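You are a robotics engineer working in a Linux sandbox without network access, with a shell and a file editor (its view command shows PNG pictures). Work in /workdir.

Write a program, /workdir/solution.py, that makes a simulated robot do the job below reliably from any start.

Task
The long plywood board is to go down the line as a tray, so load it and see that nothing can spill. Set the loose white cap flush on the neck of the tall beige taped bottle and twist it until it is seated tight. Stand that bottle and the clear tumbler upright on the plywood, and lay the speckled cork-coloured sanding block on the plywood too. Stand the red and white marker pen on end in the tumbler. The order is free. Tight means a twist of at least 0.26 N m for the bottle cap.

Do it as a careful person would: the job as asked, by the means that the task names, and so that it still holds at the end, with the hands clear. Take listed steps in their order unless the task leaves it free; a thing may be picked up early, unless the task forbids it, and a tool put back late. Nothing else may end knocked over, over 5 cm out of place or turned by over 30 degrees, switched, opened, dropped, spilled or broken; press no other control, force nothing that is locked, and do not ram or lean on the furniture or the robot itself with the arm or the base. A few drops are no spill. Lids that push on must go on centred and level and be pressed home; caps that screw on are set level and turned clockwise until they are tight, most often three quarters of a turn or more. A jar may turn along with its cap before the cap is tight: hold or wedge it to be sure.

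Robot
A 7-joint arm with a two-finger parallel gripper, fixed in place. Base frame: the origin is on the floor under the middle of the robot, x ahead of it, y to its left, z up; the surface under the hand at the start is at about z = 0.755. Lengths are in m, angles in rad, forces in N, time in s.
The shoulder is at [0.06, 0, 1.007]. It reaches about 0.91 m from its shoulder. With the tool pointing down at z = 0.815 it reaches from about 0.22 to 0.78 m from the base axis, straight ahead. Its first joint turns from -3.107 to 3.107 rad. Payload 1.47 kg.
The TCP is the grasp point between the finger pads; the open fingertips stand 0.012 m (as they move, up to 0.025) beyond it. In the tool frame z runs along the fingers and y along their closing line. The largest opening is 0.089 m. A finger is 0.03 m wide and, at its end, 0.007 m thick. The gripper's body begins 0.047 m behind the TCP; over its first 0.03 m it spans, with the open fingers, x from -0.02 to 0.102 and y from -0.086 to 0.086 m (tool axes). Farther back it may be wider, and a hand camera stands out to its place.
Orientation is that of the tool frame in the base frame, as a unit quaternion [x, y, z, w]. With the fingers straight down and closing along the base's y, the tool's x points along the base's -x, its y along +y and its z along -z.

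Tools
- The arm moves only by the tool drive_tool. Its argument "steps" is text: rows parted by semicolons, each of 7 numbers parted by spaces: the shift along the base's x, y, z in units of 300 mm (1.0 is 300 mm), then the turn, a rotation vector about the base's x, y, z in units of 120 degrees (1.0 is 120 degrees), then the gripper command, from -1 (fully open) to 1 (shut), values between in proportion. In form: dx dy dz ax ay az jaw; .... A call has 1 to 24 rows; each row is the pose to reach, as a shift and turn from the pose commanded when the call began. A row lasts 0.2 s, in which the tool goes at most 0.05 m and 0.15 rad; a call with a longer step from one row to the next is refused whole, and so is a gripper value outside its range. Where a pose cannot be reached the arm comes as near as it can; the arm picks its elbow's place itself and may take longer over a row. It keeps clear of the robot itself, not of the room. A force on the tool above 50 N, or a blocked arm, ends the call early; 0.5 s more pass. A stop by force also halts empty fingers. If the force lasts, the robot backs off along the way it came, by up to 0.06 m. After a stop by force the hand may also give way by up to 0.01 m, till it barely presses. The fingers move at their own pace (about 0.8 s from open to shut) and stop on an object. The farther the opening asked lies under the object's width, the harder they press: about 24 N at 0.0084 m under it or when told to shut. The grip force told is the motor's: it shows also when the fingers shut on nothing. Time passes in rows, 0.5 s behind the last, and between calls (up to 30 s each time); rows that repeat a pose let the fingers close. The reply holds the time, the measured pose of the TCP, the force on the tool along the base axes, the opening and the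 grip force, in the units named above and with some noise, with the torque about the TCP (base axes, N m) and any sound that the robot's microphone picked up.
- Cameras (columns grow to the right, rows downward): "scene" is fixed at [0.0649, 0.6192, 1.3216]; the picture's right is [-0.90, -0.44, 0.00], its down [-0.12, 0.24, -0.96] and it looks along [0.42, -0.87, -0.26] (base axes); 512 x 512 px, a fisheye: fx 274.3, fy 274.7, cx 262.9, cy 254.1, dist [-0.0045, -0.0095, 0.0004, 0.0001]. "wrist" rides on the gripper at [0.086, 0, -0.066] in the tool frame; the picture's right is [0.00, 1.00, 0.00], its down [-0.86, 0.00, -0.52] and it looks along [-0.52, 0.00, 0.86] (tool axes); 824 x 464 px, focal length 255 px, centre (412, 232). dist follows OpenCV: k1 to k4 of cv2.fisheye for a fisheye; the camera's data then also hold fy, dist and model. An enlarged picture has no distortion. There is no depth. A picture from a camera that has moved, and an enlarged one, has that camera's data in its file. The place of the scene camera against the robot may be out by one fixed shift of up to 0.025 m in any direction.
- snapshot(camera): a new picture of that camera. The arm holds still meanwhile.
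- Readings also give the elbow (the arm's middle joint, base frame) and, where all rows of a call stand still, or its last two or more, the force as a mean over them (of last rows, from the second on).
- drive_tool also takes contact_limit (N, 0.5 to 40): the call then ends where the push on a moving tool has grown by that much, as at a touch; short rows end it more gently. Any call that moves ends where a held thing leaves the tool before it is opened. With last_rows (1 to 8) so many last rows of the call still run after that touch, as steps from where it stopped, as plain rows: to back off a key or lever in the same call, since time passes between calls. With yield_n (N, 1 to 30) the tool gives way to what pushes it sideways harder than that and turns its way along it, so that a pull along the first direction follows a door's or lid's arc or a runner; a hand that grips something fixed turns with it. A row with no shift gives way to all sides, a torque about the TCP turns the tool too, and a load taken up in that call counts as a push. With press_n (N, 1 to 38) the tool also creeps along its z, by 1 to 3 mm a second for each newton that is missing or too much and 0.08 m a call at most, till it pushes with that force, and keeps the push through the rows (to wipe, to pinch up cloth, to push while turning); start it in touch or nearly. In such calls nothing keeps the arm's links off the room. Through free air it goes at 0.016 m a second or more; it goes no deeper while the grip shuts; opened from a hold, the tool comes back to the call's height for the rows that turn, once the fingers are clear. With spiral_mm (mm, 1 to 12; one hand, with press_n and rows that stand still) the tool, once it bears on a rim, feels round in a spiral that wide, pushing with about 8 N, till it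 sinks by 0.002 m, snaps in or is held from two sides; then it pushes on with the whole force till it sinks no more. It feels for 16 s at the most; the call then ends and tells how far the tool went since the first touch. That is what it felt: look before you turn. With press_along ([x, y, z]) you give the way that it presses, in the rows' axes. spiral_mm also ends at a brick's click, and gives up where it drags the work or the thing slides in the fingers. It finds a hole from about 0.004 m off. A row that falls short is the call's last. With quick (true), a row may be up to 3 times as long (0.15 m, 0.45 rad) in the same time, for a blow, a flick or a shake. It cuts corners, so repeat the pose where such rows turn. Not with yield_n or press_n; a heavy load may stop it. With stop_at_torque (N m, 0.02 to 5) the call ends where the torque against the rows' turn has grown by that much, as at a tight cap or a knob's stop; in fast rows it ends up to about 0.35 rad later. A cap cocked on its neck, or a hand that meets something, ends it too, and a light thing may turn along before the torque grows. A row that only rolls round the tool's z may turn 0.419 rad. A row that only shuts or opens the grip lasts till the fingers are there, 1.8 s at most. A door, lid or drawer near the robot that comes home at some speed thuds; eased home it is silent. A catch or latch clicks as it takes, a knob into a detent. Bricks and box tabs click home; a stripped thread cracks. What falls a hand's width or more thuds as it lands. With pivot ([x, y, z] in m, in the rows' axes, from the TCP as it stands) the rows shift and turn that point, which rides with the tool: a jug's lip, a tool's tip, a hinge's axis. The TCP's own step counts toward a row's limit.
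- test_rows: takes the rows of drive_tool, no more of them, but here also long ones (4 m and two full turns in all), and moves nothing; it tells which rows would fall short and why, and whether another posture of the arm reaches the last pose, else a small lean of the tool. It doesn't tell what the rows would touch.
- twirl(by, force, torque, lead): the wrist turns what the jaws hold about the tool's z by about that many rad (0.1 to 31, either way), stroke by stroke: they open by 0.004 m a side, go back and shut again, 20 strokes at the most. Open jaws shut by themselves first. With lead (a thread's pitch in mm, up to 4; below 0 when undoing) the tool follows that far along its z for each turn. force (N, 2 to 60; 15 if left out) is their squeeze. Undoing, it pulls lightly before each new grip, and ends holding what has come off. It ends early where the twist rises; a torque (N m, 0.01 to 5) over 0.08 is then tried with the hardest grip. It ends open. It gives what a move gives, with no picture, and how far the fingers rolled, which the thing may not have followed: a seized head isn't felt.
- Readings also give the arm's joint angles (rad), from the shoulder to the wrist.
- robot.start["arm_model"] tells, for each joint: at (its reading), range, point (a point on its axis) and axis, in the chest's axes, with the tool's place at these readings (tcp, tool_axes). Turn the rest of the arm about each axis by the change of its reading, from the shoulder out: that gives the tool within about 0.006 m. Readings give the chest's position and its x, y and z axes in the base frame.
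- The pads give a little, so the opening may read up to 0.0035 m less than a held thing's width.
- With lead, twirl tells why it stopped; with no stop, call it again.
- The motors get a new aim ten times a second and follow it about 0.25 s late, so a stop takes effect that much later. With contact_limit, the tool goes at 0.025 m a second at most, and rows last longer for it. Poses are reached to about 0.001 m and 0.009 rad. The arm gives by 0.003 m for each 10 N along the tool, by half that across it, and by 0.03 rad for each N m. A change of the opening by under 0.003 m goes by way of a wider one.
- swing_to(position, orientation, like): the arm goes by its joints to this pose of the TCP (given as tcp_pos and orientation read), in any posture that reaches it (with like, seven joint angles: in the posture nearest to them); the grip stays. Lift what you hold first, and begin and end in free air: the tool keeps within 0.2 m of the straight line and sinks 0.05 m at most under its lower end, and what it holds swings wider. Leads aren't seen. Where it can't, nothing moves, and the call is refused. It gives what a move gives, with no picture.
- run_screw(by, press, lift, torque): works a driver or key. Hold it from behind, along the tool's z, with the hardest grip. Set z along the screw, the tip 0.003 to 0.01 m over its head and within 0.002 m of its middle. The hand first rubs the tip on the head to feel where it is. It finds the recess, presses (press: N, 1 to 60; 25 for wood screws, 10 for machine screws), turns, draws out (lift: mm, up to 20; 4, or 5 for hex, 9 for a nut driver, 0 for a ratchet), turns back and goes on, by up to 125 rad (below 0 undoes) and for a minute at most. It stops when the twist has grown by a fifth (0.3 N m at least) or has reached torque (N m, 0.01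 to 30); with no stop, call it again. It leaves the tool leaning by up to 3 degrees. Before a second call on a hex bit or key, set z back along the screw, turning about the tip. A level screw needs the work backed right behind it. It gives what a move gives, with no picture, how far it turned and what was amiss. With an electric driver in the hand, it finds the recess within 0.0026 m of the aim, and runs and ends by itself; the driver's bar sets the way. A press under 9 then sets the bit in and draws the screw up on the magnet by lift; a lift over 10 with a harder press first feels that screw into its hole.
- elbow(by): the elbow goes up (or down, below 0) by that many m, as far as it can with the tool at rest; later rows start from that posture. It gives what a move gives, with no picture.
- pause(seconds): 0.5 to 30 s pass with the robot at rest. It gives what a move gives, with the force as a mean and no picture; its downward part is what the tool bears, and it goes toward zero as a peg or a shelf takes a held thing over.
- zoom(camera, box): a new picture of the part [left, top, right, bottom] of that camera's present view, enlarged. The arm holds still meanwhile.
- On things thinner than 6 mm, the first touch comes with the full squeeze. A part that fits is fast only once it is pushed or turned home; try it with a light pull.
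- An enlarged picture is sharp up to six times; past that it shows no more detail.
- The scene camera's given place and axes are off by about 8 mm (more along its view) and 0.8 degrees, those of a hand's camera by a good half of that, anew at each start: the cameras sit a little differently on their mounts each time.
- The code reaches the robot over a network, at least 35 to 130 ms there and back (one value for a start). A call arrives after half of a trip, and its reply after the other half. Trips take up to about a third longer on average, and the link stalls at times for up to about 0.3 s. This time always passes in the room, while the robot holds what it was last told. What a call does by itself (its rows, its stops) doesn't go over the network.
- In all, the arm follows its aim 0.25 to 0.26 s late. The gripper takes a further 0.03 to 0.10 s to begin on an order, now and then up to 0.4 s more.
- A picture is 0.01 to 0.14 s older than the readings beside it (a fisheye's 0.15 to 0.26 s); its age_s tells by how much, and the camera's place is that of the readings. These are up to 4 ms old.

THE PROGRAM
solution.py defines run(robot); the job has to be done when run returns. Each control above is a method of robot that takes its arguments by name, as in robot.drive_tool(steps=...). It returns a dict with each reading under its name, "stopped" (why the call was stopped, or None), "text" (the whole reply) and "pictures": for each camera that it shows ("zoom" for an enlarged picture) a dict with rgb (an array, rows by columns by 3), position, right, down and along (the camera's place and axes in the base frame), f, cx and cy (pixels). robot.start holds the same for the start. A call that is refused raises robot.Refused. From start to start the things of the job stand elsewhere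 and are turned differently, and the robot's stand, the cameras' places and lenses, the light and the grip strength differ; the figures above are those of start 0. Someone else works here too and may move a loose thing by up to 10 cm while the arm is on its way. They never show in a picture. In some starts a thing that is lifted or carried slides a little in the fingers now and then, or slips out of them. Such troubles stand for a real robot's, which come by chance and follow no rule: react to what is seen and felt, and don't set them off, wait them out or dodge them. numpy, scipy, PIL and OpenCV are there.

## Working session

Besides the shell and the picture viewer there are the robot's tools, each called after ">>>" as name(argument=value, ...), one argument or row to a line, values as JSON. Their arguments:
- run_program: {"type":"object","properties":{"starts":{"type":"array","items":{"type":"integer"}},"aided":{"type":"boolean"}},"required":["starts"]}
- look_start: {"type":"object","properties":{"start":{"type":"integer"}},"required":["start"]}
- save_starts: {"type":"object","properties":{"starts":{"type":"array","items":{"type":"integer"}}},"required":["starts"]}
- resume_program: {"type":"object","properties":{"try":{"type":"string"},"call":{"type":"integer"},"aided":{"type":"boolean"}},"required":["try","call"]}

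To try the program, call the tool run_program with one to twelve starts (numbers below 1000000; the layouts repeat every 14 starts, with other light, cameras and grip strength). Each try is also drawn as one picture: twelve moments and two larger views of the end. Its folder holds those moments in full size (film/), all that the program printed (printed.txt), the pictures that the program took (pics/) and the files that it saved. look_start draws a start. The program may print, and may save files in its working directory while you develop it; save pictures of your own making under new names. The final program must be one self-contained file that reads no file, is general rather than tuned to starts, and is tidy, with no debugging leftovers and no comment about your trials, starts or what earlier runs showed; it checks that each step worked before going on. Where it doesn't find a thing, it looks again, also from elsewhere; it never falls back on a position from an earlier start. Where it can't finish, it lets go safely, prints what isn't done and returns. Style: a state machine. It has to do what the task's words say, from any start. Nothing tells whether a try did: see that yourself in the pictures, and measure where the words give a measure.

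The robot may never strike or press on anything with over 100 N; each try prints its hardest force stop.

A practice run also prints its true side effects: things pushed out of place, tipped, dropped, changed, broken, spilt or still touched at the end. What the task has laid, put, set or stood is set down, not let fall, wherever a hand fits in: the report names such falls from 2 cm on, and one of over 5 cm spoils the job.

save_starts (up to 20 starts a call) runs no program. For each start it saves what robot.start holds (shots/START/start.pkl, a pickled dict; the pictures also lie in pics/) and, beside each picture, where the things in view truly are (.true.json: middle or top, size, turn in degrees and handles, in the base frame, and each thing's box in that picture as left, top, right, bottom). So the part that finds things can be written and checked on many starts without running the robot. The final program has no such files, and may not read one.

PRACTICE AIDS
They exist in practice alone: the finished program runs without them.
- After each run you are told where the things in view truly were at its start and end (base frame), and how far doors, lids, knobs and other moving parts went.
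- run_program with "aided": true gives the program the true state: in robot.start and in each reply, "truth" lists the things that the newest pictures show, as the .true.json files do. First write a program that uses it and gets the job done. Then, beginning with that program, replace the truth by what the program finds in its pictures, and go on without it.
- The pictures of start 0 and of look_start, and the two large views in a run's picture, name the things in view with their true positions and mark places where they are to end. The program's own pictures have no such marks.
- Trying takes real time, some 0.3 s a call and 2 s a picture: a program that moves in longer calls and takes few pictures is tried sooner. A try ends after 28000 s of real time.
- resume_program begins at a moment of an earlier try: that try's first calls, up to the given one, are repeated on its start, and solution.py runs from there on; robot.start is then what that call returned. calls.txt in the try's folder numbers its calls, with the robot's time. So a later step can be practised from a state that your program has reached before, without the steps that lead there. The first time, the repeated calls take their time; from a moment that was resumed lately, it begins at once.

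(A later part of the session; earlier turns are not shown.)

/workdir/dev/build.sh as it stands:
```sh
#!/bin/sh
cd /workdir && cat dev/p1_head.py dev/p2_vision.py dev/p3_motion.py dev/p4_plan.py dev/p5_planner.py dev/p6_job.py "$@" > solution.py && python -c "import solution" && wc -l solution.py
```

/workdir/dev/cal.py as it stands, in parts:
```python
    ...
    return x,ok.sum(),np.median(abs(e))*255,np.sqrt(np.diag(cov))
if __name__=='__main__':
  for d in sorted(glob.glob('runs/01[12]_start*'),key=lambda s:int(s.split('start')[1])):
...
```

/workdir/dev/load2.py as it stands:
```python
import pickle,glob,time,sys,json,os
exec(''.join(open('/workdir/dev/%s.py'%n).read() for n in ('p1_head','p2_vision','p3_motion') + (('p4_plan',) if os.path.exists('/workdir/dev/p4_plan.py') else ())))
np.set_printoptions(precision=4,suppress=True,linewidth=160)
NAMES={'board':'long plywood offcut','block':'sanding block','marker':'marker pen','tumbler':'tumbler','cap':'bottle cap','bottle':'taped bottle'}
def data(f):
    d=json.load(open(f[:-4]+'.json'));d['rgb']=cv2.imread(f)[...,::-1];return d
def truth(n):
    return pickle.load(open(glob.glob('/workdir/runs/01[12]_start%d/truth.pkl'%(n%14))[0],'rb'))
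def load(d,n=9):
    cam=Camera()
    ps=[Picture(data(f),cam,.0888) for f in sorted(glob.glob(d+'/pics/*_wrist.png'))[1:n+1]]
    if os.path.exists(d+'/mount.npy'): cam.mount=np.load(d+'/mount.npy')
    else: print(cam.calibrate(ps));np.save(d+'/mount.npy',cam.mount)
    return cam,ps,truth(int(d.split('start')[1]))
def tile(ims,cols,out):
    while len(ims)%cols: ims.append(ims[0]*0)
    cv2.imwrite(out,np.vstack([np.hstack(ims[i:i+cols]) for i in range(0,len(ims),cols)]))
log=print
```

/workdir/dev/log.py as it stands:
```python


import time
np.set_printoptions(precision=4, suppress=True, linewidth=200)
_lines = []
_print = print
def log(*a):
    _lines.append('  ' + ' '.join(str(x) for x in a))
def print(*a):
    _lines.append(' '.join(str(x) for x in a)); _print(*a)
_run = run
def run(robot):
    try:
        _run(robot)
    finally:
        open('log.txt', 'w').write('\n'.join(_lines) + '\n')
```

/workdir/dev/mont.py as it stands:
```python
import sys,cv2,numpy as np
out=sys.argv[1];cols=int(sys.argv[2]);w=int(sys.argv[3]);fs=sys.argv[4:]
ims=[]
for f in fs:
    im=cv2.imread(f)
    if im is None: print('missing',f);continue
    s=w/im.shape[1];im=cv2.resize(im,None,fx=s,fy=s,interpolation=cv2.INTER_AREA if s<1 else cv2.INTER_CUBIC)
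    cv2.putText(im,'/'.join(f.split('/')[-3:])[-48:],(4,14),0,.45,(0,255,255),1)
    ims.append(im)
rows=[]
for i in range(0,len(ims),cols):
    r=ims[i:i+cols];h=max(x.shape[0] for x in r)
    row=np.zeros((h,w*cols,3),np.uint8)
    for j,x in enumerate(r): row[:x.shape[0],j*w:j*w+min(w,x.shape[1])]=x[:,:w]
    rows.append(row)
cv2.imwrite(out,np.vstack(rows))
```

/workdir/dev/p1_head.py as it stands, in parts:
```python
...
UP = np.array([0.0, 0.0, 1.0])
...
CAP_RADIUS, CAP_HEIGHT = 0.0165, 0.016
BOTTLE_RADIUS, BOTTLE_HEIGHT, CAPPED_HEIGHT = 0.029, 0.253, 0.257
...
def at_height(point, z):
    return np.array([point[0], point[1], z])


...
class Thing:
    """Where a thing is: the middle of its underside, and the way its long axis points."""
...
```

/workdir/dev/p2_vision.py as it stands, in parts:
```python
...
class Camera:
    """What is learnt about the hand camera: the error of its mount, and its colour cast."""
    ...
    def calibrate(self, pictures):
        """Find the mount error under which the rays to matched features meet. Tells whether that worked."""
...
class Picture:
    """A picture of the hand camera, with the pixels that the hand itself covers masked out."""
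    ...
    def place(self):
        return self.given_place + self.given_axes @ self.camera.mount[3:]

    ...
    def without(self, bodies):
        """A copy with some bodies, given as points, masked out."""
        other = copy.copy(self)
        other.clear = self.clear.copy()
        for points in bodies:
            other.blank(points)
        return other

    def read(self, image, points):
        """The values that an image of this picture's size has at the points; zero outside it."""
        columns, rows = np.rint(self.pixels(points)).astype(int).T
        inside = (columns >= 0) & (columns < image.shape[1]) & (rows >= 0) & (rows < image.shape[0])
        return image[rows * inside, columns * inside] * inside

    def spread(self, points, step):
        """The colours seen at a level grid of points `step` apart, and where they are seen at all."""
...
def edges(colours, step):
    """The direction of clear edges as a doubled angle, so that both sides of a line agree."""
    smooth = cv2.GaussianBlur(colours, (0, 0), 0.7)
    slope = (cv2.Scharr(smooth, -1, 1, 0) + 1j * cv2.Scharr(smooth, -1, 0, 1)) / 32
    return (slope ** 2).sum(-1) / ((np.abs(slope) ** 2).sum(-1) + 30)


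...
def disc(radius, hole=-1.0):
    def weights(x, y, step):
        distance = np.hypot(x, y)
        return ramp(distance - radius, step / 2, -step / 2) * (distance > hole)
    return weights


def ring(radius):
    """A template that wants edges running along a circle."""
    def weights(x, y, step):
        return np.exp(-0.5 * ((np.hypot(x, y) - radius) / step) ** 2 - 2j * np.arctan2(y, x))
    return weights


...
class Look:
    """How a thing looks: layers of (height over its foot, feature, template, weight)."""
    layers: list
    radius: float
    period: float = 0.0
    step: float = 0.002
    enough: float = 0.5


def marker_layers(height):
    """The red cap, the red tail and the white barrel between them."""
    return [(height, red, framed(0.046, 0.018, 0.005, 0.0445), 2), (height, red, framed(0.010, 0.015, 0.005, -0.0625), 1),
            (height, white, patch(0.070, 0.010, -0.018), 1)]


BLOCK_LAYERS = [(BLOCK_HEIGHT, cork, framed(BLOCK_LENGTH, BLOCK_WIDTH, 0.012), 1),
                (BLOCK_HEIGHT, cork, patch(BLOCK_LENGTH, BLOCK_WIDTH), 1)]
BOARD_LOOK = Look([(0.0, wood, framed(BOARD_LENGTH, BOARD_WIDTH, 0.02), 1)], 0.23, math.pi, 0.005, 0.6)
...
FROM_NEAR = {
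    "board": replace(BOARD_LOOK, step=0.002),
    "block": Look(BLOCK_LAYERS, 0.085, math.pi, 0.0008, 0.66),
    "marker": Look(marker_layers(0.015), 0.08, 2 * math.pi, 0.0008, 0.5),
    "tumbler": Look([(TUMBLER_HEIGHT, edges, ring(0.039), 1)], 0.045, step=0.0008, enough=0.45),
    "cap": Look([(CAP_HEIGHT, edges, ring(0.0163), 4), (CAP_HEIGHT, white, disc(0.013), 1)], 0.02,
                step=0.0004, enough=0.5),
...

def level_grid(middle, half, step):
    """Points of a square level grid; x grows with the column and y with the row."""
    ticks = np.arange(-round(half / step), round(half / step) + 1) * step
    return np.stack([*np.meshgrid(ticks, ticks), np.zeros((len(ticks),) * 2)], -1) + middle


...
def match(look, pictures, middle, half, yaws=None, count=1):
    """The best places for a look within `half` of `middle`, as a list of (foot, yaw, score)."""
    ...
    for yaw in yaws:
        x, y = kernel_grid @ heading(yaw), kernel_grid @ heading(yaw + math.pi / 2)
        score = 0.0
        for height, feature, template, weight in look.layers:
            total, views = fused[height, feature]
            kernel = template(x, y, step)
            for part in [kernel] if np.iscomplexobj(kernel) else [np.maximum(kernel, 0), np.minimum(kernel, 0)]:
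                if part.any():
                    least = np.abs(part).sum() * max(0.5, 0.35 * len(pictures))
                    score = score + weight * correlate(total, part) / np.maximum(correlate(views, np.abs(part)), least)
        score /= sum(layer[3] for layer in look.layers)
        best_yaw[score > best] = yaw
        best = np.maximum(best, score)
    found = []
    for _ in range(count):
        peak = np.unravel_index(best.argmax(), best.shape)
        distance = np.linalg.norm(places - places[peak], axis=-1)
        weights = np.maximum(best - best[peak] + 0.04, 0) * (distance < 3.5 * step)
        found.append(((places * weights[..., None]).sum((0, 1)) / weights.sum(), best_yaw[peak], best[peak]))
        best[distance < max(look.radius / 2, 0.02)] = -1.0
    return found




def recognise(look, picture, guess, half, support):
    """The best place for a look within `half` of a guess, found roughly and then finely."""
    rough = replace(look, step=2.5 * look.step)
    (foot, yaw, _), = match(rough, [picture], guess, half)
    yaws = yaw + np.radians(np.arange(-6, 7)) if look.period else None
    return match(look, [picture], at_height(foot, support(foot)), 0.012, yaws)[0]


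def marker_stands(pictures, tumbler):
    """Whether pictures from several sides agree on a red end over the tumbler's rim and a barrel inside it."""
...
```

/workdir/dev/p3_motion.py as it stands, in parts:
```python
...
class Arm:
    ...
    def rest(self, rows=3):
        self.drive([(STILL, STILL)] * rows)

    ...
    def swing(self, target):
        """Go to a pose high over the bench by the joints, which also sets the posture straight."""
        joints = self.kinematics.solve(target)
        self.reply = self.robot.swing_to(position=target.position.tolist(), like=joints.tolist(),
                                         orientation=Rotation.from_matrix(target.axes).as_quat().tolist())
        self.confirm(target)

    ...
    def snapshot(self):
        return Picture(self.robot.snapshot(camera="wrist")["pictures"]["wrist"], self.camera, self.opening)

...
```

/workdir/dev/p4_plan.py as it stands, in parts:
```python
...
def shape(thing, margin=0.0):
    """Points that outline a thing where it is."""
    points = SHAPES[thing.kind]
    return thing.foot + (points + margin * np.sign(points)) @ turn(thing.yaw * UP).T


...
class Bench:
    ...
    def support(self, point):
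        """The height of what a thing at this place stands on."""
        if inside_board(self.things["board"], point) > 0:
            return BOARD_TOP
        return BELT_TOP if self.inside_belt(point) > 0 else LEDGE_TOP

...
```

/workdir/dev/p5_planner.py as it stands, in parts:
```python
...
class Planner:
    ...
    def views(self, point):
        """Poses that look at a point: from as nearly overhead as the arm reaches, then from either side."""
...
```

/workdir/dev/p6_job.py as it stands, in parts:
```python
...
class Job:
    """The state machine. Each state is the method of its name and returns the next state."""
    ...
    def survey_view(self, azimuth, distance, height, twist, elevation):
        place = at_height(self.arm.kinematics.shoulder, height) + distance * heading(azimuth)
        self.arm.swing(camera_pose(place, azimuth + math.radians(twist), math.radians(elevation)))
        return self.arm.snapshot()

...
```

View /tmp/a.png

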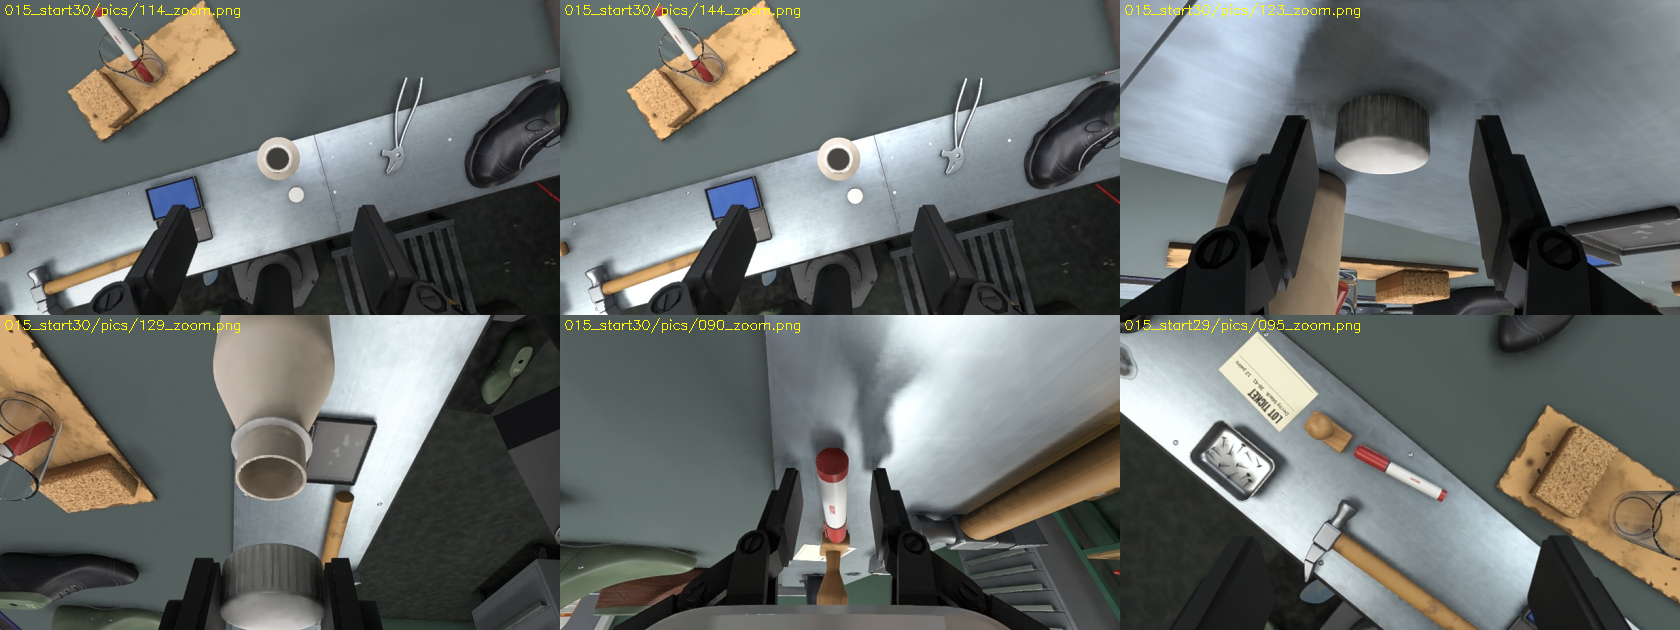

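```bash
cd /workdir && cat > dev/t6.py <<'E'
exec(open('dev/load2.py').read())
d='runs/015_start30'
cam,ps,T=load(d)
print(cam.mount*1000)
pics=[Picture(data(d+'/pics/%s_zoom.png'%n),cam,.0888) for n in ('114','144','173','202','231','259')]
mid=np.array([.60,.10,.755])
g=level_grid(mid,.12,.0005)
ims=[cv2.cvtColor(p.spread(g,.0005)[0],cv2.COLOR_RGB2GRAY) for p in pics]
w=cv2.createHanningWindow(ims[0].shape,cv2.CV_32F)
for p,im in zip(pics,ims):
    s,_=cv2.phaseCorrelate(ims[0].copy(),im.copy(),w)
    print(np.array(s)*.5, recognise(FROM_NEAR['bottle'],p,np.array([.548,.277,.755]),.02,lambda f:.755))
# calibration spread by leaving pictures out
for k in range(9):
    c=Camera(); q=[Picture(data(f),c,.0888) for f in sorted(glob.glob(d+'/pics/*_wrist.png'))[1:10]]
    del q[k]; c.calibrate(q); print(k,c.mount*1000)
E
python dev/t6.py
```

```text
True
[-3.0515 -0.7592  0.5639  2.5206 -3.0948 -9.1401]
[ 0. -0.] (array([0.5468, 0.2778, 0.755 ]), np.float64(0.0), np.float64(0.8304658147260182))
[-1.027   0.7055] (array([0.5467, 0.2769, 0.755 ]), np.float64(0.0), np.float64(0.7798463860647695))
[ 0.342  -0.1423] (array([0.5465, 0.2777, 0.755 ]), np.float64(0.0), np.float64(0.7874881516182257))
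[-0.9234  0.3797] (array([0.5467, 0.2771, 0.755 ]), np.float64(0.0), np.float64(0.7799095429516026))
[-0.0298  0.2079] (array([0.547 , 0.2771, 0.755 ]), np.float64(0.0), np.float64(0.8027808820223803))
[-0.0312  0.0908] (array([0.5467, 0.2769, 0.755 ]), np.float64(0.0), np.float64(0.8000300337265502))
0 [-2.9259 -0.6831  0.6992  2.4628 -2.9985 -8.7   ]
1 [-1.9231 -0.9947 -0.0296  2.7137 -2.7936 -9.1384]
2 [-2.9586 -0.9205  0.5901  2.6239 -3.0666 -9.019 ]
3 [-2.6686 -0.7044  0.5125  2.4597 -2.8271 -9.5706]
4 [-2.4564 -1.4538  0.9781  3.3832 -2.9347 -9.1553]
5 [-2.574  -0.9352  0.7995  2.6159 -2.8542 -9.0793]
6 [-3.6102 -0.6248  0.1447  2.1972 -3.3437 -9.2037]
7 [-3.2966 -0.749   0.6464  2.4789 -3.2239 -9.3398]
8 [-3.711  -0.4823  0.6402  2.3945 -3.387  -9.1512]
```

```bash
cd /workdir && cat > dev/e20.py <<'E'

def run(robot):
    job = Job(robot); arm = job.arm
    mid = np.array([.55, .15, .755]); g = level_grid(mid, .12, .0005)
    win = cv2.createHanningWindow(g.shape[:2], cv2.CV_32F)
    ref = None
    for k, (az, h) in enumerate([(60, 1.27), (-30, 1.27), (20, 1.35), (70, 1.2)]):
        job.survey_view(math.radians(az), .4, h, 0, 0)
        arm.swing(next(job.planner.views(mid)))
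        for n in range(3):
            p = arm.snapshot()
            im = cv2.cvtColor(p.spread(g, .0005)[0], cv2.COLOR_RGB2GRAY)
            ref = im if ref is None else ref
            s, _ = cv2.phaseCorrelate(ref.copy(), im.copy(), win)
            print(k, n, np.round(np.array(s) * .5, 2), p.given_place, p.given_axes[:, 2])
            if n == 0: robot.pause(seconds=0.5)
            else: arm.rest()
E
dev/build.sh dev/log.py dev/e20.py
```

```text
1414 solution.py
```

>>> run_program(
  starts=[30],
)

```text
start 30: the program ran to its end; ended at 33 s after 36 calls; force stops 0; side effects: none; picture: runs/016_start30/film.png
truly, at the start (base frame, m): taped bottle middle [0.549, 0.277, 0.881], turned -88.0 degrees; sanding block middle [0.255, 0.558, 0.77], turned 139.0 degrees; long plywood offcut middle [0.578, 0.619, 0.75], turned -117.0 degrees; tumbler middle [0.371, 0.283, 0.801], turned -141.0 degrees; marker pen middle [0.153, 0.653, 0.764], turned 147.0 degrees; shoe hammer middle [0.133, 0.497, 0.767], turned 139.0 degrees; ink pad middle [0.337, 0.406, 0.763], turned 135.0 degrees
truly, at the end (base frame, m): taped bottle middle [0.549, 0.277, 0.881], turned -88.0 degrees; sanding block middle [0.255, 0.558, 0.77], turned 139.0 degrees; long plywood offcut middle [0.578, 0.619, 0.75], turned -117.0 degrees; tumbler middle [0.371, 0.283, 0.801], turned -141.0 degrees; marker pen middle [0.153, 0.653, 0.764], turned 147.0 degrees; bottle cap middle [0.499, 0.208, 0.763], turned 135.0 degrees; pliers handle middle [0.719, 0.08, 0.76], turned to 0.0 degrees (shut 0.0, open 30.0); lasting pliers middle [0.741, 0.086, 0.76], turned -162.0 degrees
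truly, parts that move: pliers handle turns from 0 (shut) to 30 (open) degrees: 0 at the start, 0 to 0 on the way, 0 at the end; red emergency stop slides from 0 (shut) to 6 (open) mm: 0 at the start, 0 to 0 on the way, 0 at the end; right green start button slides from 0 (shut) to 6 (open) mm: -0 at the start, -0 to -0 on the way, -0 at the end
0 0 [-0. -0.] [0.5488 0.1506 1.2258] [-0.0026  0.0012 -1.    ]
0 1 [0.01 0.11] [0.5489 0.1506 1.2258] [-0.0027  0.0014 -1.    ]
0 2 [0.07 0.12] [0.5489 0.1506 1.2258] [-0.0027  0.0014 -1.    ]
1 0 [ 0.14 -0.38] [0.5501 0.1512 1.2252] [-0.0052 -0.0012 -1.    ]
1 1 [ 0.08 -0.29] [0.5497 0.1504 1.225 ] [-0.0047  0.0006 -1.    ]
1 2 [ 0.08 -0.3 ] [0.5497 0.1504 1.2249] [-0.0048  0.0006 -1.    ]
2 0 [0.6  0.17] [0.55   0.1504 1.2251] [-0.0076  0.0009 -1.    ]
2 1 [-0.49 -0.37] [0.5497 0.1502 1.2255] [-0.0056  0.0011 -1.    ]
2 2 [-0.52 -0.38] [0.5497 0.1502 1.2255] [-0.0057  0.0011 -1.    ]
3 0 [ 0.56 -1.05] [0.55   0.1497 1.2259] [-0.004   0.0002 -1.    ]
3 1 [-0.   0.6] [0.5493 0.1503 1.2256] [-0.003  -0.0006 -1.    ]
3 2 [-0.04  0.62] [0.5493 0.1503 1.2256] [-0.0031 -0.0006 -1.    ]
```

```bash
cd /workdir && grep -v "route\|^   \[\|marker" runs/015_start31/log.txt | cut -c1-150 | sed -n 14,75p | tail -48; ls runs/015_start31/pics | grep zoom.png | tail -8
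```

```text
  fit cap True [-0.6 -0.5  9. ] [-0.7 -0.2  0.5]
DELIVER: the cap did not go onto the neck
  put down True -0.2 [ 0.6 -0.6  0.6] 0.0324
  spot bottle [ 0.374 -0.358  0.755] yaw 0 score 0.85 off 0.9
  spot cap [ 0.4026 -0.2491  0.755 ] yaw 0 score 0.92 off 1.1
  spot cap [ 0.4039 -0.2489  0.755 ] yaw 0 score 0.94 off 1.3
  spot cap [ 0.4039 -0.2489  0.755 ] yaw 0 score 0.70 off 1.3
  grasp cap [ 45. -12.] 0.0322 [-0.522, 0.271, -0.044, 2.255, -0.183, 0.785, -0.597]
  spot bottle [ 0.3745 -0.3576  0.755 ] yaw 0 score 0.86 off 0.6
  fit cap True [ 0.4 -1.1 -0.7] [ 0.1 -0.3 -0.1]
  spot bottle [ 0.3748 -0.3587  0.755 ] yaw 0 score 0.92 off 1.1
  spot bottle [ 0.3753 -0.3584  0.755 ] yaw 0 score 0.79 off 1.3
  spot bottle [ 0.3753 -0.3589  0.755 ] yaw 0 score 0.81 off 1.6
  grasp bottle [143.   0.] 0.0326 [-0.75, -0.009, -0.099, 1.885, 0.0, 1.264, -2.498]
  sunk 0.0028999999999999027 None
  spot bottle [ 0.3752 -0.3585  0.755 ] yaw 0 score 0.89 off 1.3
  spot bottle [ 0.3764 -0.3596  0.755 ] yaw 0 score 0.84 off 1.6
  spot bottle [ 0.3777 -0.3605  0.755 ] yaw 0 score 0.67 off 3.2
  grasp bottle [0. 0.] 0.0323 [-0.799, 0.002, -0.049, 1.908, -0.003, 1.234, 0.0]
  put down True 0.6 [-0.2  0.5 -4.5] 0.0323
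  spot bottle [ 0.5817 -0.2796  0.747 ] yaw 0 score 0.91 off 1.4
  spot bottle [ 0.5818 -0.2795  0.747 ] yaw 0 score 0.91 off 0.1
  spot bottle [ 0.5827 -0.2782  0.747 ] yaw 0 score 0.81 off 1.6
  spot bottle [ 0.5834 -0.2777  0.747 ] yaw 0 score 0.65 off 2.5
  grasp bottle [69.  0.] 0.0324 [-0.506, 0.403, 0.019, 1.367, -0.012, 1.368, -1.194]
  press 8 [-0.95  0.79 28.18] [ 0.0082 -0.0063] [-0.2  0.2 -1.5]
  twist None [-0.02, 0.06, 0.26]
  press 8 [-0.14  0.57 27.47] [ 0.0002 -0.0073] [ 0.4 -0.1 -1. ]
  twist stopped in row 3: the torque grew by the amount asked; the commanded pose is now the measured one [-0.14, 0.0, -0.02]
  spot bottle [ 0.5815 -0.2799  0.747 ] yaw 0 score 0.92 off 0.5
  spot bottle [ 0.5815 -0.28    0.747 ] yaw 0 score 0.82 off 0.1
  spot bottle [ 0.5817 -0.2798  0.747 ] yaw 0 score 0.77 off 0.2
  grasp bottle [ 0. 45.] 0.032 [-0.415, -0.024, -0.086, 2.335, -0.07, 0.047, 0.063]
  spot board [0.8343 0.0106 0.753 ] yaw 105 score 0.23 off 3.4
  spot board [0.8392 0.0899 0.753 ] yaw 122 score 0.21 off 82.5
DELIVER: the board is no longer in sight
  put down True 1.3 [-0.4  0.2 -2.4] 0.032
  spot bottle [ 0.5815 -0.2822  0.747 ] yaw 0 score 0.91 off 3.0
  spot bottle [ 0.5815 -0.2823  0.747 ] yaw 0 score 0.82 off 0.2
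  spot bottle [ 0.5815 -0.2824  0.747 ] yaw 0 score 0.80 off 0.2
  grasp bottle [ 0. 45.] 0.0323 [-0.456, -0.026, -0.042, 2.337, -0.017, 0.042, 0.016]
  spot board [0.8346 0.01   0.753 ] yaw 105 score 0.24 off 3.0
  spot board [0.8453 0.0825 0.753 ] yaw 123 score 0.21 off 76.0
DELIVER: the board is no longer in sight
  put down True 0.2 [-0.2 -0.5 -2.6] 0.0323
  spot bottle [ 0.5817 -0.283   0.747 ] yaw 0 score 0.90 off 0.5
  spot bottle [ 0.5817 -0.283   0.747 ] yaw 0 score 0.81 off 0.0
  spot bottle [ 0.5831 -0.2828  0.747 ] yaw 0 score 0.80 off 1.4
419_zoom.png
430_zoom.png
434_zoom.png
436_zoom.png
441_zoom.png
442_zoom.png
453_zoom.png
455_zoom.png
```

```bash
cd /workdir && P=runs/015_start31/pics; python dev/mont.py /tmp/a.png 2 700 $P/441_zoom.png $P/442_zoom.png $P/434_zoom.png $P/436_zoom.png; grep -v "route\|^   \[\|marker" runs/015_start29/log.txt | cut -c1-150 | tail -32
```

```text
  spot cap [0.4642 0.1744 0.755 ] yaw 0 score 0.86 off 1.5
  grasp cap [0. 0.] 0.0323 [0.374, 0.234, 0.031, 2.36, -0.016, 0.548, 0.009]
  spot bottle [0.5253 0.0312 0.755 ] yaw 0 score 0.83 off 0.9
  fit cap True [ 0.7  0.6 -0.5] [-0.5 -0.8 -0.3]
  spot bottle [0.5254 0.0312 0.755 ] yaw 0 score 0.91 off 0.9
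  spot bottle [0.5262 0.031  0.755 ] yaw 0 score 0.76 off 1.6
  spot bottle [0.5267 0.0308 0.755 ] yaw 0 score 0.77 off 2.0
  grasp bottle [143.   0.] 0.0322 [0.122, -0.042, -0.058, 1.913, 0.002, 1.272, -2.503]
  sunk 0.0029999999999998916 None
  spot bottle [0.525  0.0323 0.755 ] yaw 0 score 0.87 off 1.7
  spot bottle [0.5264 0.0328 0.755 ] yaw 0 score 0.85 off 1.5
  spot bottle [0.5271 0.0328 0.755 ] yaw 0 score 0.69 off 2.2
  grasp bottle [0. 0.] 0.0323 [0.077, -0.038, -0.009, 1.957, 0.002, 1.222, 0.0]
  put down True 0.0 [-0.8 -0.4 -4.1] 0.0323
  spot bottle [0.6208 0.2608 0.747 ] yaw 0 score 0.90 off 0.7
  spot bottle [0.6206 0.2607 0.747 ] yaw 0 score 0.90 off 0.1
  spot bottle [0.6206 0.2617 0.747 ] yaw 0 score 0.82 off 1.0
  spot bottle [0.6204 0.2623 0.747 ] yaw 0 score 0.61 off 1.6
  grasp bottle [69.  0.] 0.0321 [0.417, 0.525, 0.031, 1.176, -0.021, 1.442, -1.183]
  press 8 [ 0.31  0.73 27.66] [-0.001  -0.0084] [ 0.2  0.1 -0.5]
  twist stopped in row 5: the torque grew by the amount asked; the commanded pose is now the measured one [-0.05, 0.03, -0.01]
  spot bottle [0.6205 0.2604 0.747 ] yaw 0 score 0.91 off 0.3
  spot bottle [0.6211 0.2608 0.747 ] yaw 0 score 0.79 off 0.7
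  spot bottle [0.6214 0.2612 0.747 ] yaw 0 score 0.64 off 1.2
  grasp bottle [ 0. 20.] 0.0323 [0.466, 0.209, -0.033, 1.784, 0.005, 0.799, 0.002]
  spot board [0.4332 0.531  0.753 ] yaw 143 score 0.75 off 3.1
  put down True -0.1 [-0.3 -0.2 -5.1] 0.0323
  spot bottle [0.5135 0.4557 0.753 ] yaw 0 score 0.91 off 0.5
  spot block [0.3502 0.6022 0.753 ] yaw 52 score 0.83 off 0.5
  spot tumbler [0.4325 0.5292 0.753 ] yaw 0 score 0.79 off 0.2
  spot bottle [0.5133 0.4557 0.753 ] yaw 0 score 0.90 off 0.2
  attempts [2, 1, 6, 1, 1, 1, 1, 1] cpu 139
```

View /tmp/a.png

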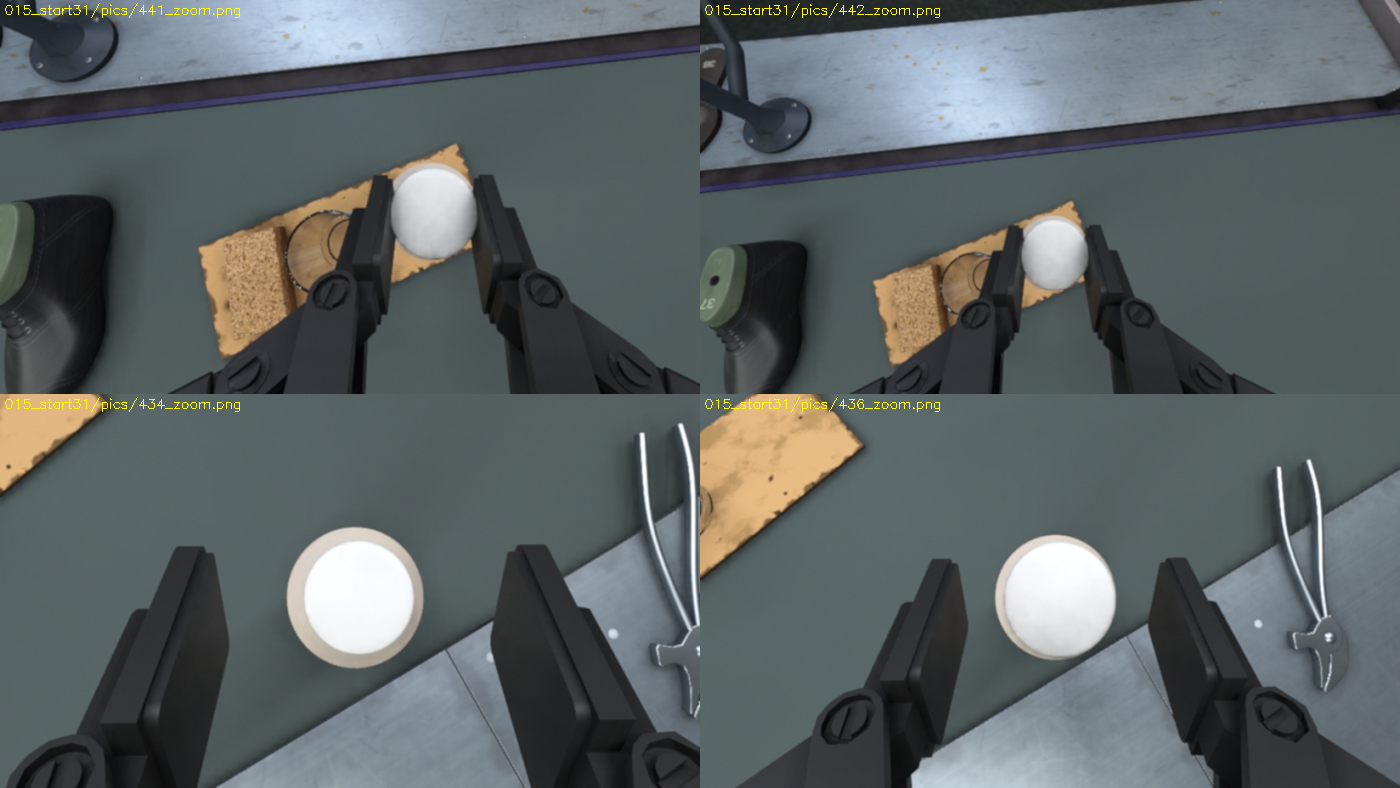

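```bash
cd /workdir && cat > dev/t7.py <<'E'
exec(open('dev/load2.py').read())
import re
def spots(d):
    files=sorted(glob.glob(d+'/pics/*_zoom.png')); out=[]; i=0
    for l in open(d+'/log.txt'):
        m=re.match(r'  spot (\w+) \[\s*(\S+)\s+(\S+)\s+(\S+)\s*\] yaw (\S+) score (\S+)',l)
        if m: out.append((m[1],np.array([float(m[k].rstrip(']')) for k in (2,3,4)]),float(m[6]),files[i])); i+=1
        elif l.startswith('  marker '): i+=2
    assert i==len(files),(i,len(files))
    return out
def ringfit(p,c,r,z):
    """sub-pixel edge points near a ring, then circle fit in the level plane at z"""
    step=.0001; g=level_grid(at_height(c,z),r+.004,step); col,seen=p.spread(g,step)
    e=edges(cv2.resize(col,None,fx=.5,fy=.5,interpolation=cv2.INTER_AREA),0)
if __name__=='__main__':
  for d in sorted(glob.glob('runs/015_*')):
    cam,ps,T=load(d); print(d,cam.mount*1000); n=0; capped=False
    for kind,foot,score,f in spots(d):
        if kind=='cap' and n<3:
            n+=1; p=Picture(data(f),cam,.055)
            res=[]
            for r in (.0158,.0161,.0164,.0167):
                best=max((match(Look([(z,edges,ring(r),1)],.02,step=.0002),[p],foot,.005)[0]+(z,) for z in np.arange(.011,.021,.0005)),key=lambda t:t[2])
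                res.append('r%.1f z%.1f %s %.2f'%(r*1e3,best[3]*1e3,(best[0][:2]*1e3).round(1),best[2]))
            print(kind,round(p.place[2]-.755,3),' | '.join(res))
E
python dev/t7.py; python -c "
import pickle;print([t for t in pickle.load(open('runs/011_start1/truth.pkl','rb')) ][:2] if 1 else 0)" 2>&1 | cut -c1-600
```

```text
True
runs/015_start29 [ 2.0132  1.4449  0.7152  0.1119  2.8036 -3.1494]
cap 0.474 r15.8 z19.5 [463.1 173.7] 0.92 | r16.1 z12.0 [463.1 173.7] 0.92 | r16.4 z11.0 [462.9 173.7] 0.89 | r16.7 z11.0 [462.9 173.7] 0.73
cap 0.148 r15.8 z18.0 [465.  174.6] 0.94 | r16.1 z15.0 [463.2 173.8] 0.93 | r16.4 z12.5 [461.7 173.2] 0.93 | r16.7 z11.0 [460.8 172.8] 0.93
cap 0.097 r15.8 z16.5 [464.5 174.5] 0.87 | r16.1 z15.0 [463.1 173.9] 0.87 | r16.4 z13.5 [461.6 173.2] 0.87 | r16.7 z12.0 [460.1 172.6] 0.87
runs/015_start30 [-3.0515 -0.7592  0.5639  2.5206 -3.0948 -9.1401]
cap 0.48 r15.8 z18.0 [496.3 208.4] 0.90 | r16.1 z11.0 [496.2 208.4] 0.90 | r16.4 z11.0 [496.1 208.3] 0.80 | r16.7 z11.0 [496.8 208.6] 0.61
cap 0.114 r15.8 z17.5 [498.8 205.6] 0.90 | r16.1 z15.5 [498.9 208.1] 0.90 | r16.4 z14.0 [499.  209.9] 0.90 | r16.7 z12.5 [499.1 211.7] 0.90
cap 0.064 r15.8 z16.0 [499.2 207.3] 0.83 | r16.1 z15.5 [499.2 208.5] 0.82 | r16.4 z14.5 [499.3 211. ] 0.82 | r16.7 z14.0 [499.3 212.1] 0.81
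True
runs/015_start31 [-4.1999  6.5278  1.9686 -2.5747  0.1381  5.8422]
cap 0.465 r15.8 z21.0 [ 401.1 -249. ] 0.88 | r16.1 z14.0 [ 401. -249.] 0.88 | r16.4 z11.0 [ 400.9 -249. ] 0.86 | r16.7 z11.0 [ 400.9 -249. ] 0.77
cap 0.138 r15.8 z18.0 [ 402.6 -247.4] 0.95 | r16.1 z16.0 [ 401.6 -248.3] 0.95 | r16.4 z13.5 [ 400.5 -249.6] 0.95 | r16.7 z11.0 [ 399.3 -250.8] 0.95
cap 0.088 r15.8 z17.0 [ 402.8 -247.3] 0.86 | r16.1 z15.5 [ 401.6 -248.6] 0.86 | r16.4 z14.5 [ 400.8 -249.4] 0.86 | r16.7 z13.0 [ 399.6 -250.6] 0.85
True
runs/015_start32 [-4.7453  5.786  -4.9164 -1.6568  0.481  -0.5945]
cap 0.471 r15.8 z19.0 [444.7 123.1] 0.89 | r16.1 z12.0 [444.7 123.1] 0.89 | r16.4 z11.0 [444.6 123. ] 0.81 | r16.7 z11.0 [444.3 122.5] 0.59
cap 0.11 r15.8 z16.5 [442.9 122.7] 0.92 | r16.1 z14.5 [444.9 121.3] 0.91 | r16.4 z13.0 [446.3 120.3] 0.91 | r16.7 z11.0 [448.3 118.9] 0.92
cap 0.062 r15.8 z16.5 [443.4 122.6] 0.81 | r16.1 z15.5 [445.5 121.1] 0.81 | r16.4 z15.0 [446.4 120.4] 0.80 | r16.7 z14.0 [448.5 118.8] 0.80
['taped bottle', 'sanding block']
```

```bash
cd /workdir && cat > dev/t8.py <<'E'
exec(open('dev/t7.py').read().split("if __name__")[0])
tiles=[]
for d in sorted(glob.glob('runs/015_*')):
    cam,ps,T=load(d); n=0; prev=None
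    for kind,foot,score,f in spots(d):
        if kind=='bottle':
            p=Picture(data(f),cam,.033)
            if prev=='cap' and p.place[2]<1.2 and n<1:
                n+=1
                res=[]
                for r in np.arange(.0112,.0146,.0003):
                    b=match(Look([(.253,edges,ring(r),1)],.018,step=.00015),[p],foot,.001)[0]
                    res.append('%.1f:%.2f'%(r*1e3,b[2]))
                print(d,foot,' '.join(res))
                g=level_grid(foot+.253*UP,.02,.0001); im=p.spread(g,.0001)[0].astype(np.uint8)[...,::-1].copy()
                for r in (120,135): 
                    for a in np.arange(0,6.28,.2): cv2.circle(im,(int(200+r*np.cos(a)),int(200+r*np.sin(a))),1,(0,0,255),-1)
                tiles.append(im)
        prev=kind
tile(tiles,4,'/tmp/a.png')
E
python dev/t8.py
```

```text
runs/015_start29 [0.5253 0.0312 0.755 ] 11.2:0.30 11.5:0.39 11.8:0.48 12.1:0.86 12.4:0.87 12.7:0.77 13.0:0.77 13.3:0.76 13.6:0.78 13.9:0.55 14.2:0.37 14.5:0.29
runs/015_start30 [0.5486 0.2778 0.755 ] 11.2:0.33 11.5:0.40 11.8:0.50 12.1:0.86 12.4:0.85 12.7:0.70 13.0:0.79 13.3:0.72 13.6:0.81 13.9:0.64 14.2:0.43 14.5:0.35
runs/015_start31 [ 0.3747 -0.3583  0.755 ] 11.2:0.35 11.5:0.43 11.8:0.68 12.1:0.89 12.4:0.84 12.7:0.79 13.0:0.75 13.3:0.67 13.6:0.71 13.9:0.57 14.2:0.43 14.5:0.32
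runs/015_start32 [0.5256 0.1079 0.755 ] 11.2:0.30 11.5:0.35 11.8:0.46 12.1:0.81 12.4:0.81 12.7:0.73 13.0:0.80 13.3:0.73 13.6:0.88 13.9:0.58 14.2:0.40 14.5:0.33
```

View /tmp/a.png

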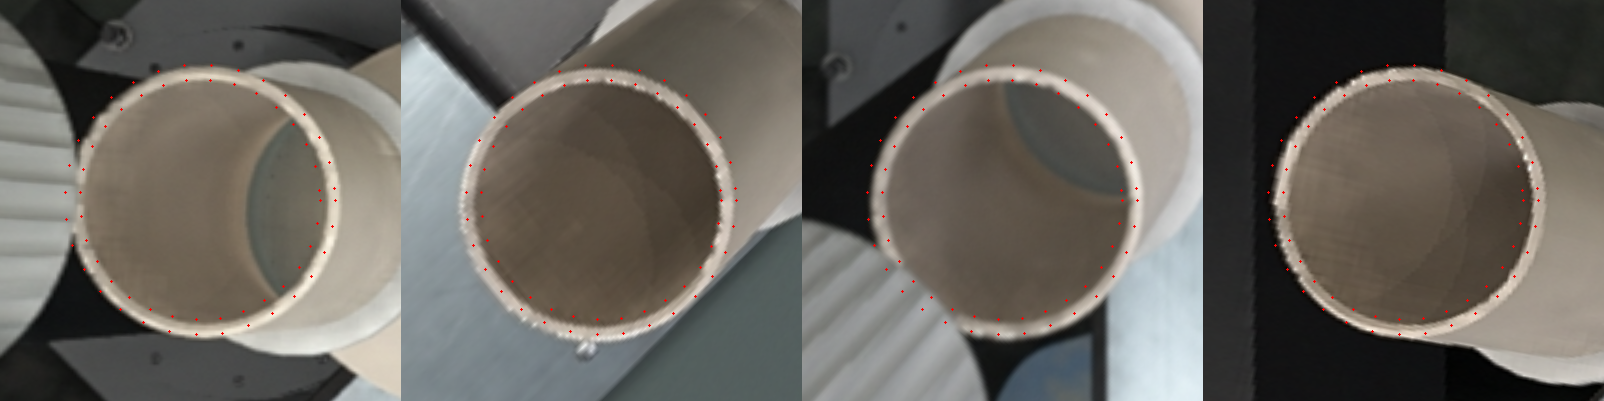

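```bash
cd /workdir && python - <<'E'
s=open('dev/p2_vision.py').read()
s=s.replace('''    """How a thing looks: layers of (height over its foot, feature, template, weight)."""
    layers: list
    radius: float
    period: float = 0.0
    step: float = 0.002
    enough: float = 0.5
''','''    """How a thing looks: layers of (height over its foot, feature, template, weight).

    It fits within `radius` and repeats after a turn by `period`. It is sought on a grid of `step` and counts as
    found with a score of `enough`; the score shrinks if less than the share `in_view` is seen. A round top is
    given as `rim`: its height and the radii of its edges.
    """
    layers: list
    radius: float
    period: float = 0.0
    step: float = 0.002
    enough: float = 0.5
    in_view: float = 0.5
    rim: tuple = ()
''')
s=s.replace('''    "board": replace(BOARD_LOOK, step=0.002),''','''    "board": replace(BOARD_LOOK, step=0.002, in_view=0.12),''')
a=s.index('    "cap": Look([(CAP_HEIGHT, edges, ring(0.0163), 4)'); b=s.index('}\n\n\ndef level_grid')
s=s[:a]+'''    "cap": Look([(CAP_HEIGHT, edges, ring(CAP_EDGE), 4), (CAP_HEIGHT, white, disc(0.013), 1)], 0.02,
                step=0.0004, rim=(CAP_HEIGHT, CAP_EDGE)),
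    "bottle": Look([*((BOTTLE_HEIGHT, edges, ring(radius), 1.5) for radius in NECK_EDGES),
                    (0.22, beige, disc(0.024, 0.020), 1)], 0.027, step=0.0004, rim=(BOTTLE_HEIGHT, *NECK_EDGES)),
    "capped bottle": Look([(CAPPED_HEIGHT, edges, ring(CAP_EDGE), 3), (CAPPED_HEIGHT, white, disc(0.013), 1),
                           (0.21, beige, disc(0.026, 0.022), 1)], 0.029, step=0.0004, rim=(CAPPED_HEIGHT, CAP_EDGE)),
'''+s[b:]
s=s.replace('''BLOCK_LAYERS = [''','''CAP_EDGE, NECK_EDGES = 0.0161, (0.0122, 0.0135)
BLOCK_LAYERS = [''')
s=s.replace("max(0.5, 0.35 * len(pictures))","max(look.in_view, 0.35 * (len(pictures) - 1))")
s=s.replace('''    return found




def recognise''','''    return found


def gauge(picture, middle, radii):
    """The middle of a level rim that is near a point, with a score. The rim's size tells its height."""
    look = Look([(0.0, edges, ring(radius), 1) for radius in radii], max(radii) + 0.002, step=0.0002)
    sight = (picture.place - middle) / (picture.place - middle)[2]
    found = [match(look, [picture], middle + rise * sight, 0.003)[0] for rise in np.arange(-0.005, 0.0051, 0.0005)]
    middles, _, scores = map(np.array, zip(*found))
    weights = np.maximum(scores - scores.max() + 0.04, 0)
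    return weights @ middles / weights.sum(), scores.max()


def recognise''')
s=s.replace('''    return match(look, [picture], at_height(foot, support(foot)), 0.012, yaws)[0]
''','''    foot, yaw, score = match(look, [picture], at_height(foot, support(foot)), 0.012, yaws)[0]
    if look.rim and score > look.enough and np.linalg.norm(foot + look.rim[0] * UP - picture.place) < 0.2:
        rim, quality = gauge(picture, foot + look.rim[0] * UP, look.rim[1:])
        log("gauge", (1000 * (rim - foot - look.rim[0] * UP)).round(1), round(quality, 2))
        foot = at_height(rim, foot[2])
    return foot, yaw, score
''')
open('dev/p2_vision.py','w').write(s)
E
cat > dev/t9.py <<'E'
exec(open('dev/t7.py').read().split("if __name__")[0])
for d in sorted(glob.glob('runs/015_*')):
    cam,ps,T=load(d); n=0; prev=None; capped=False; print(d)
    for kind,foot,score,f in spots(d):
        if kind=='bottle' and n<3:
            p=Picture(data(f),cam,.033)
            if prev=='cap' and p.place[2]<1.2:
                n+=1; t=time.time()
                print(foot,recognise(FROM_NEAR['bottle'],p,foot,.02,lambda f:.755),time.time()-t)
        prev=kind
d='runs/015_start31'; cam,ps,T=load(d)
p=Picture(data(d+'/pics/441_zoom.png'),cam,.033)
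th=[Thing('block',np.array([.805,.113,.753]),math.radians(9)),Thing('tumbler',np.array([.834,.007,.753])),Thing('bottle',np.array([.86,-.098,.778]))]
for hid in (th,th[2:]):
  q=p.without([shape(t) for t in hid])
  for half in (.02,.12): print(recognise(FROM_NEAR['board'],q,np.array([.832,.008,.753]),half,lambda f:.753))
E
python dev/t9.py
```

```text
runs/015_start29
gauge [-0.1 -0.   0.1] 0.85
[0.5253 0.0312 0.755 ] (array([0.5259, 0.0314, 0.755 ]), np.float64(0.0), np.float64(0.7896767424648659)) 2.098276138305664
runs/015_start30
gauge [ 0.6 -0.6  0.8] 0.86
[0.5486 0.2778 0.755 ] (array([0.5489, 0.2777, 0.755 ]), np.float64(0.0), np.float64(0.7965654424316994)) 1.525460958480835
gauge [ 0.6 -0.7  0.8] 0.87
[0.5486 0.2776 0.755 ] (array([0.5487, 0.2774, 0.755 ]), np.float64(0.0), np.float64(0.8006369409136028)) 1.9817068576812744
gauge [ 0.7 -0.7  0.9] 0.86
[0.5486 0.2776 0.755 ] (array([0.549 , 0.2773, 0.755 ]), np.float64(0.0), np.float64(0.8046903394651476)) 1.9227542877197266
runs/015_start31
gauge [-0.2  0.3 -0.3] 0.81
[ 0.3747 -0.3583  0.755 ] (array([ 0.3752, -0.358 ,  0.755 ]), np.float64(0.0), np.float64(0.7324358827717674)) 1.8559908866882324
gauge [ 0.3 -0.2  0.2] 0.93
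[ 0.3745 -0.3576  0.755 ] (array([ 0.3753, -0.3582,  0.755 ]), np.float64(0.0), np.float64(0.8081889475281021)) 1.8353006839752197
runs/015_start32
gauge [0.4 0.1 0.3] 0.89
[0.5256 0.1079 0.755 ] (array([0.5266, 0.1083, 0.755 ]), np.float64(0.0), np.float64(0.8193422584222161)) 1.950934886932373
gauge [0.4 0.  0.3] 0.88
[0.5257 0.108  0.755 ] (array([0.5268, 0.1083, 0.755 ]), np.float64(0.0), np.float64(0.8174666047977663)) 1.7200508117675781
gauge [0.4 0.1 0.4] 0.89
[0.5257 0.1079 0.755 ] (array([0.5268, 0.1083, 0.755 ]), np.float64(0.0), np.float64(0.8204860387964953)) 1.876708984375
(array([0.8335, 0.0074, 0.753 ]), np.float64(1.832595714594046), np.float64(0.9833850144074501))
(array([0.8335, 0.0074, 0.753 ]), np.float64(1.832595714594046), np.float64(0.9833850144074501))
(array([0.8337, 0.008 , 0.753 ]), np.float64(1.832595714594046), np.float64(0.9732773198260383))
(array([0.8337, 0.008 , 0.753 ]), np.float64(1.832595714594046), np.float64(0.9732773198260383))
```

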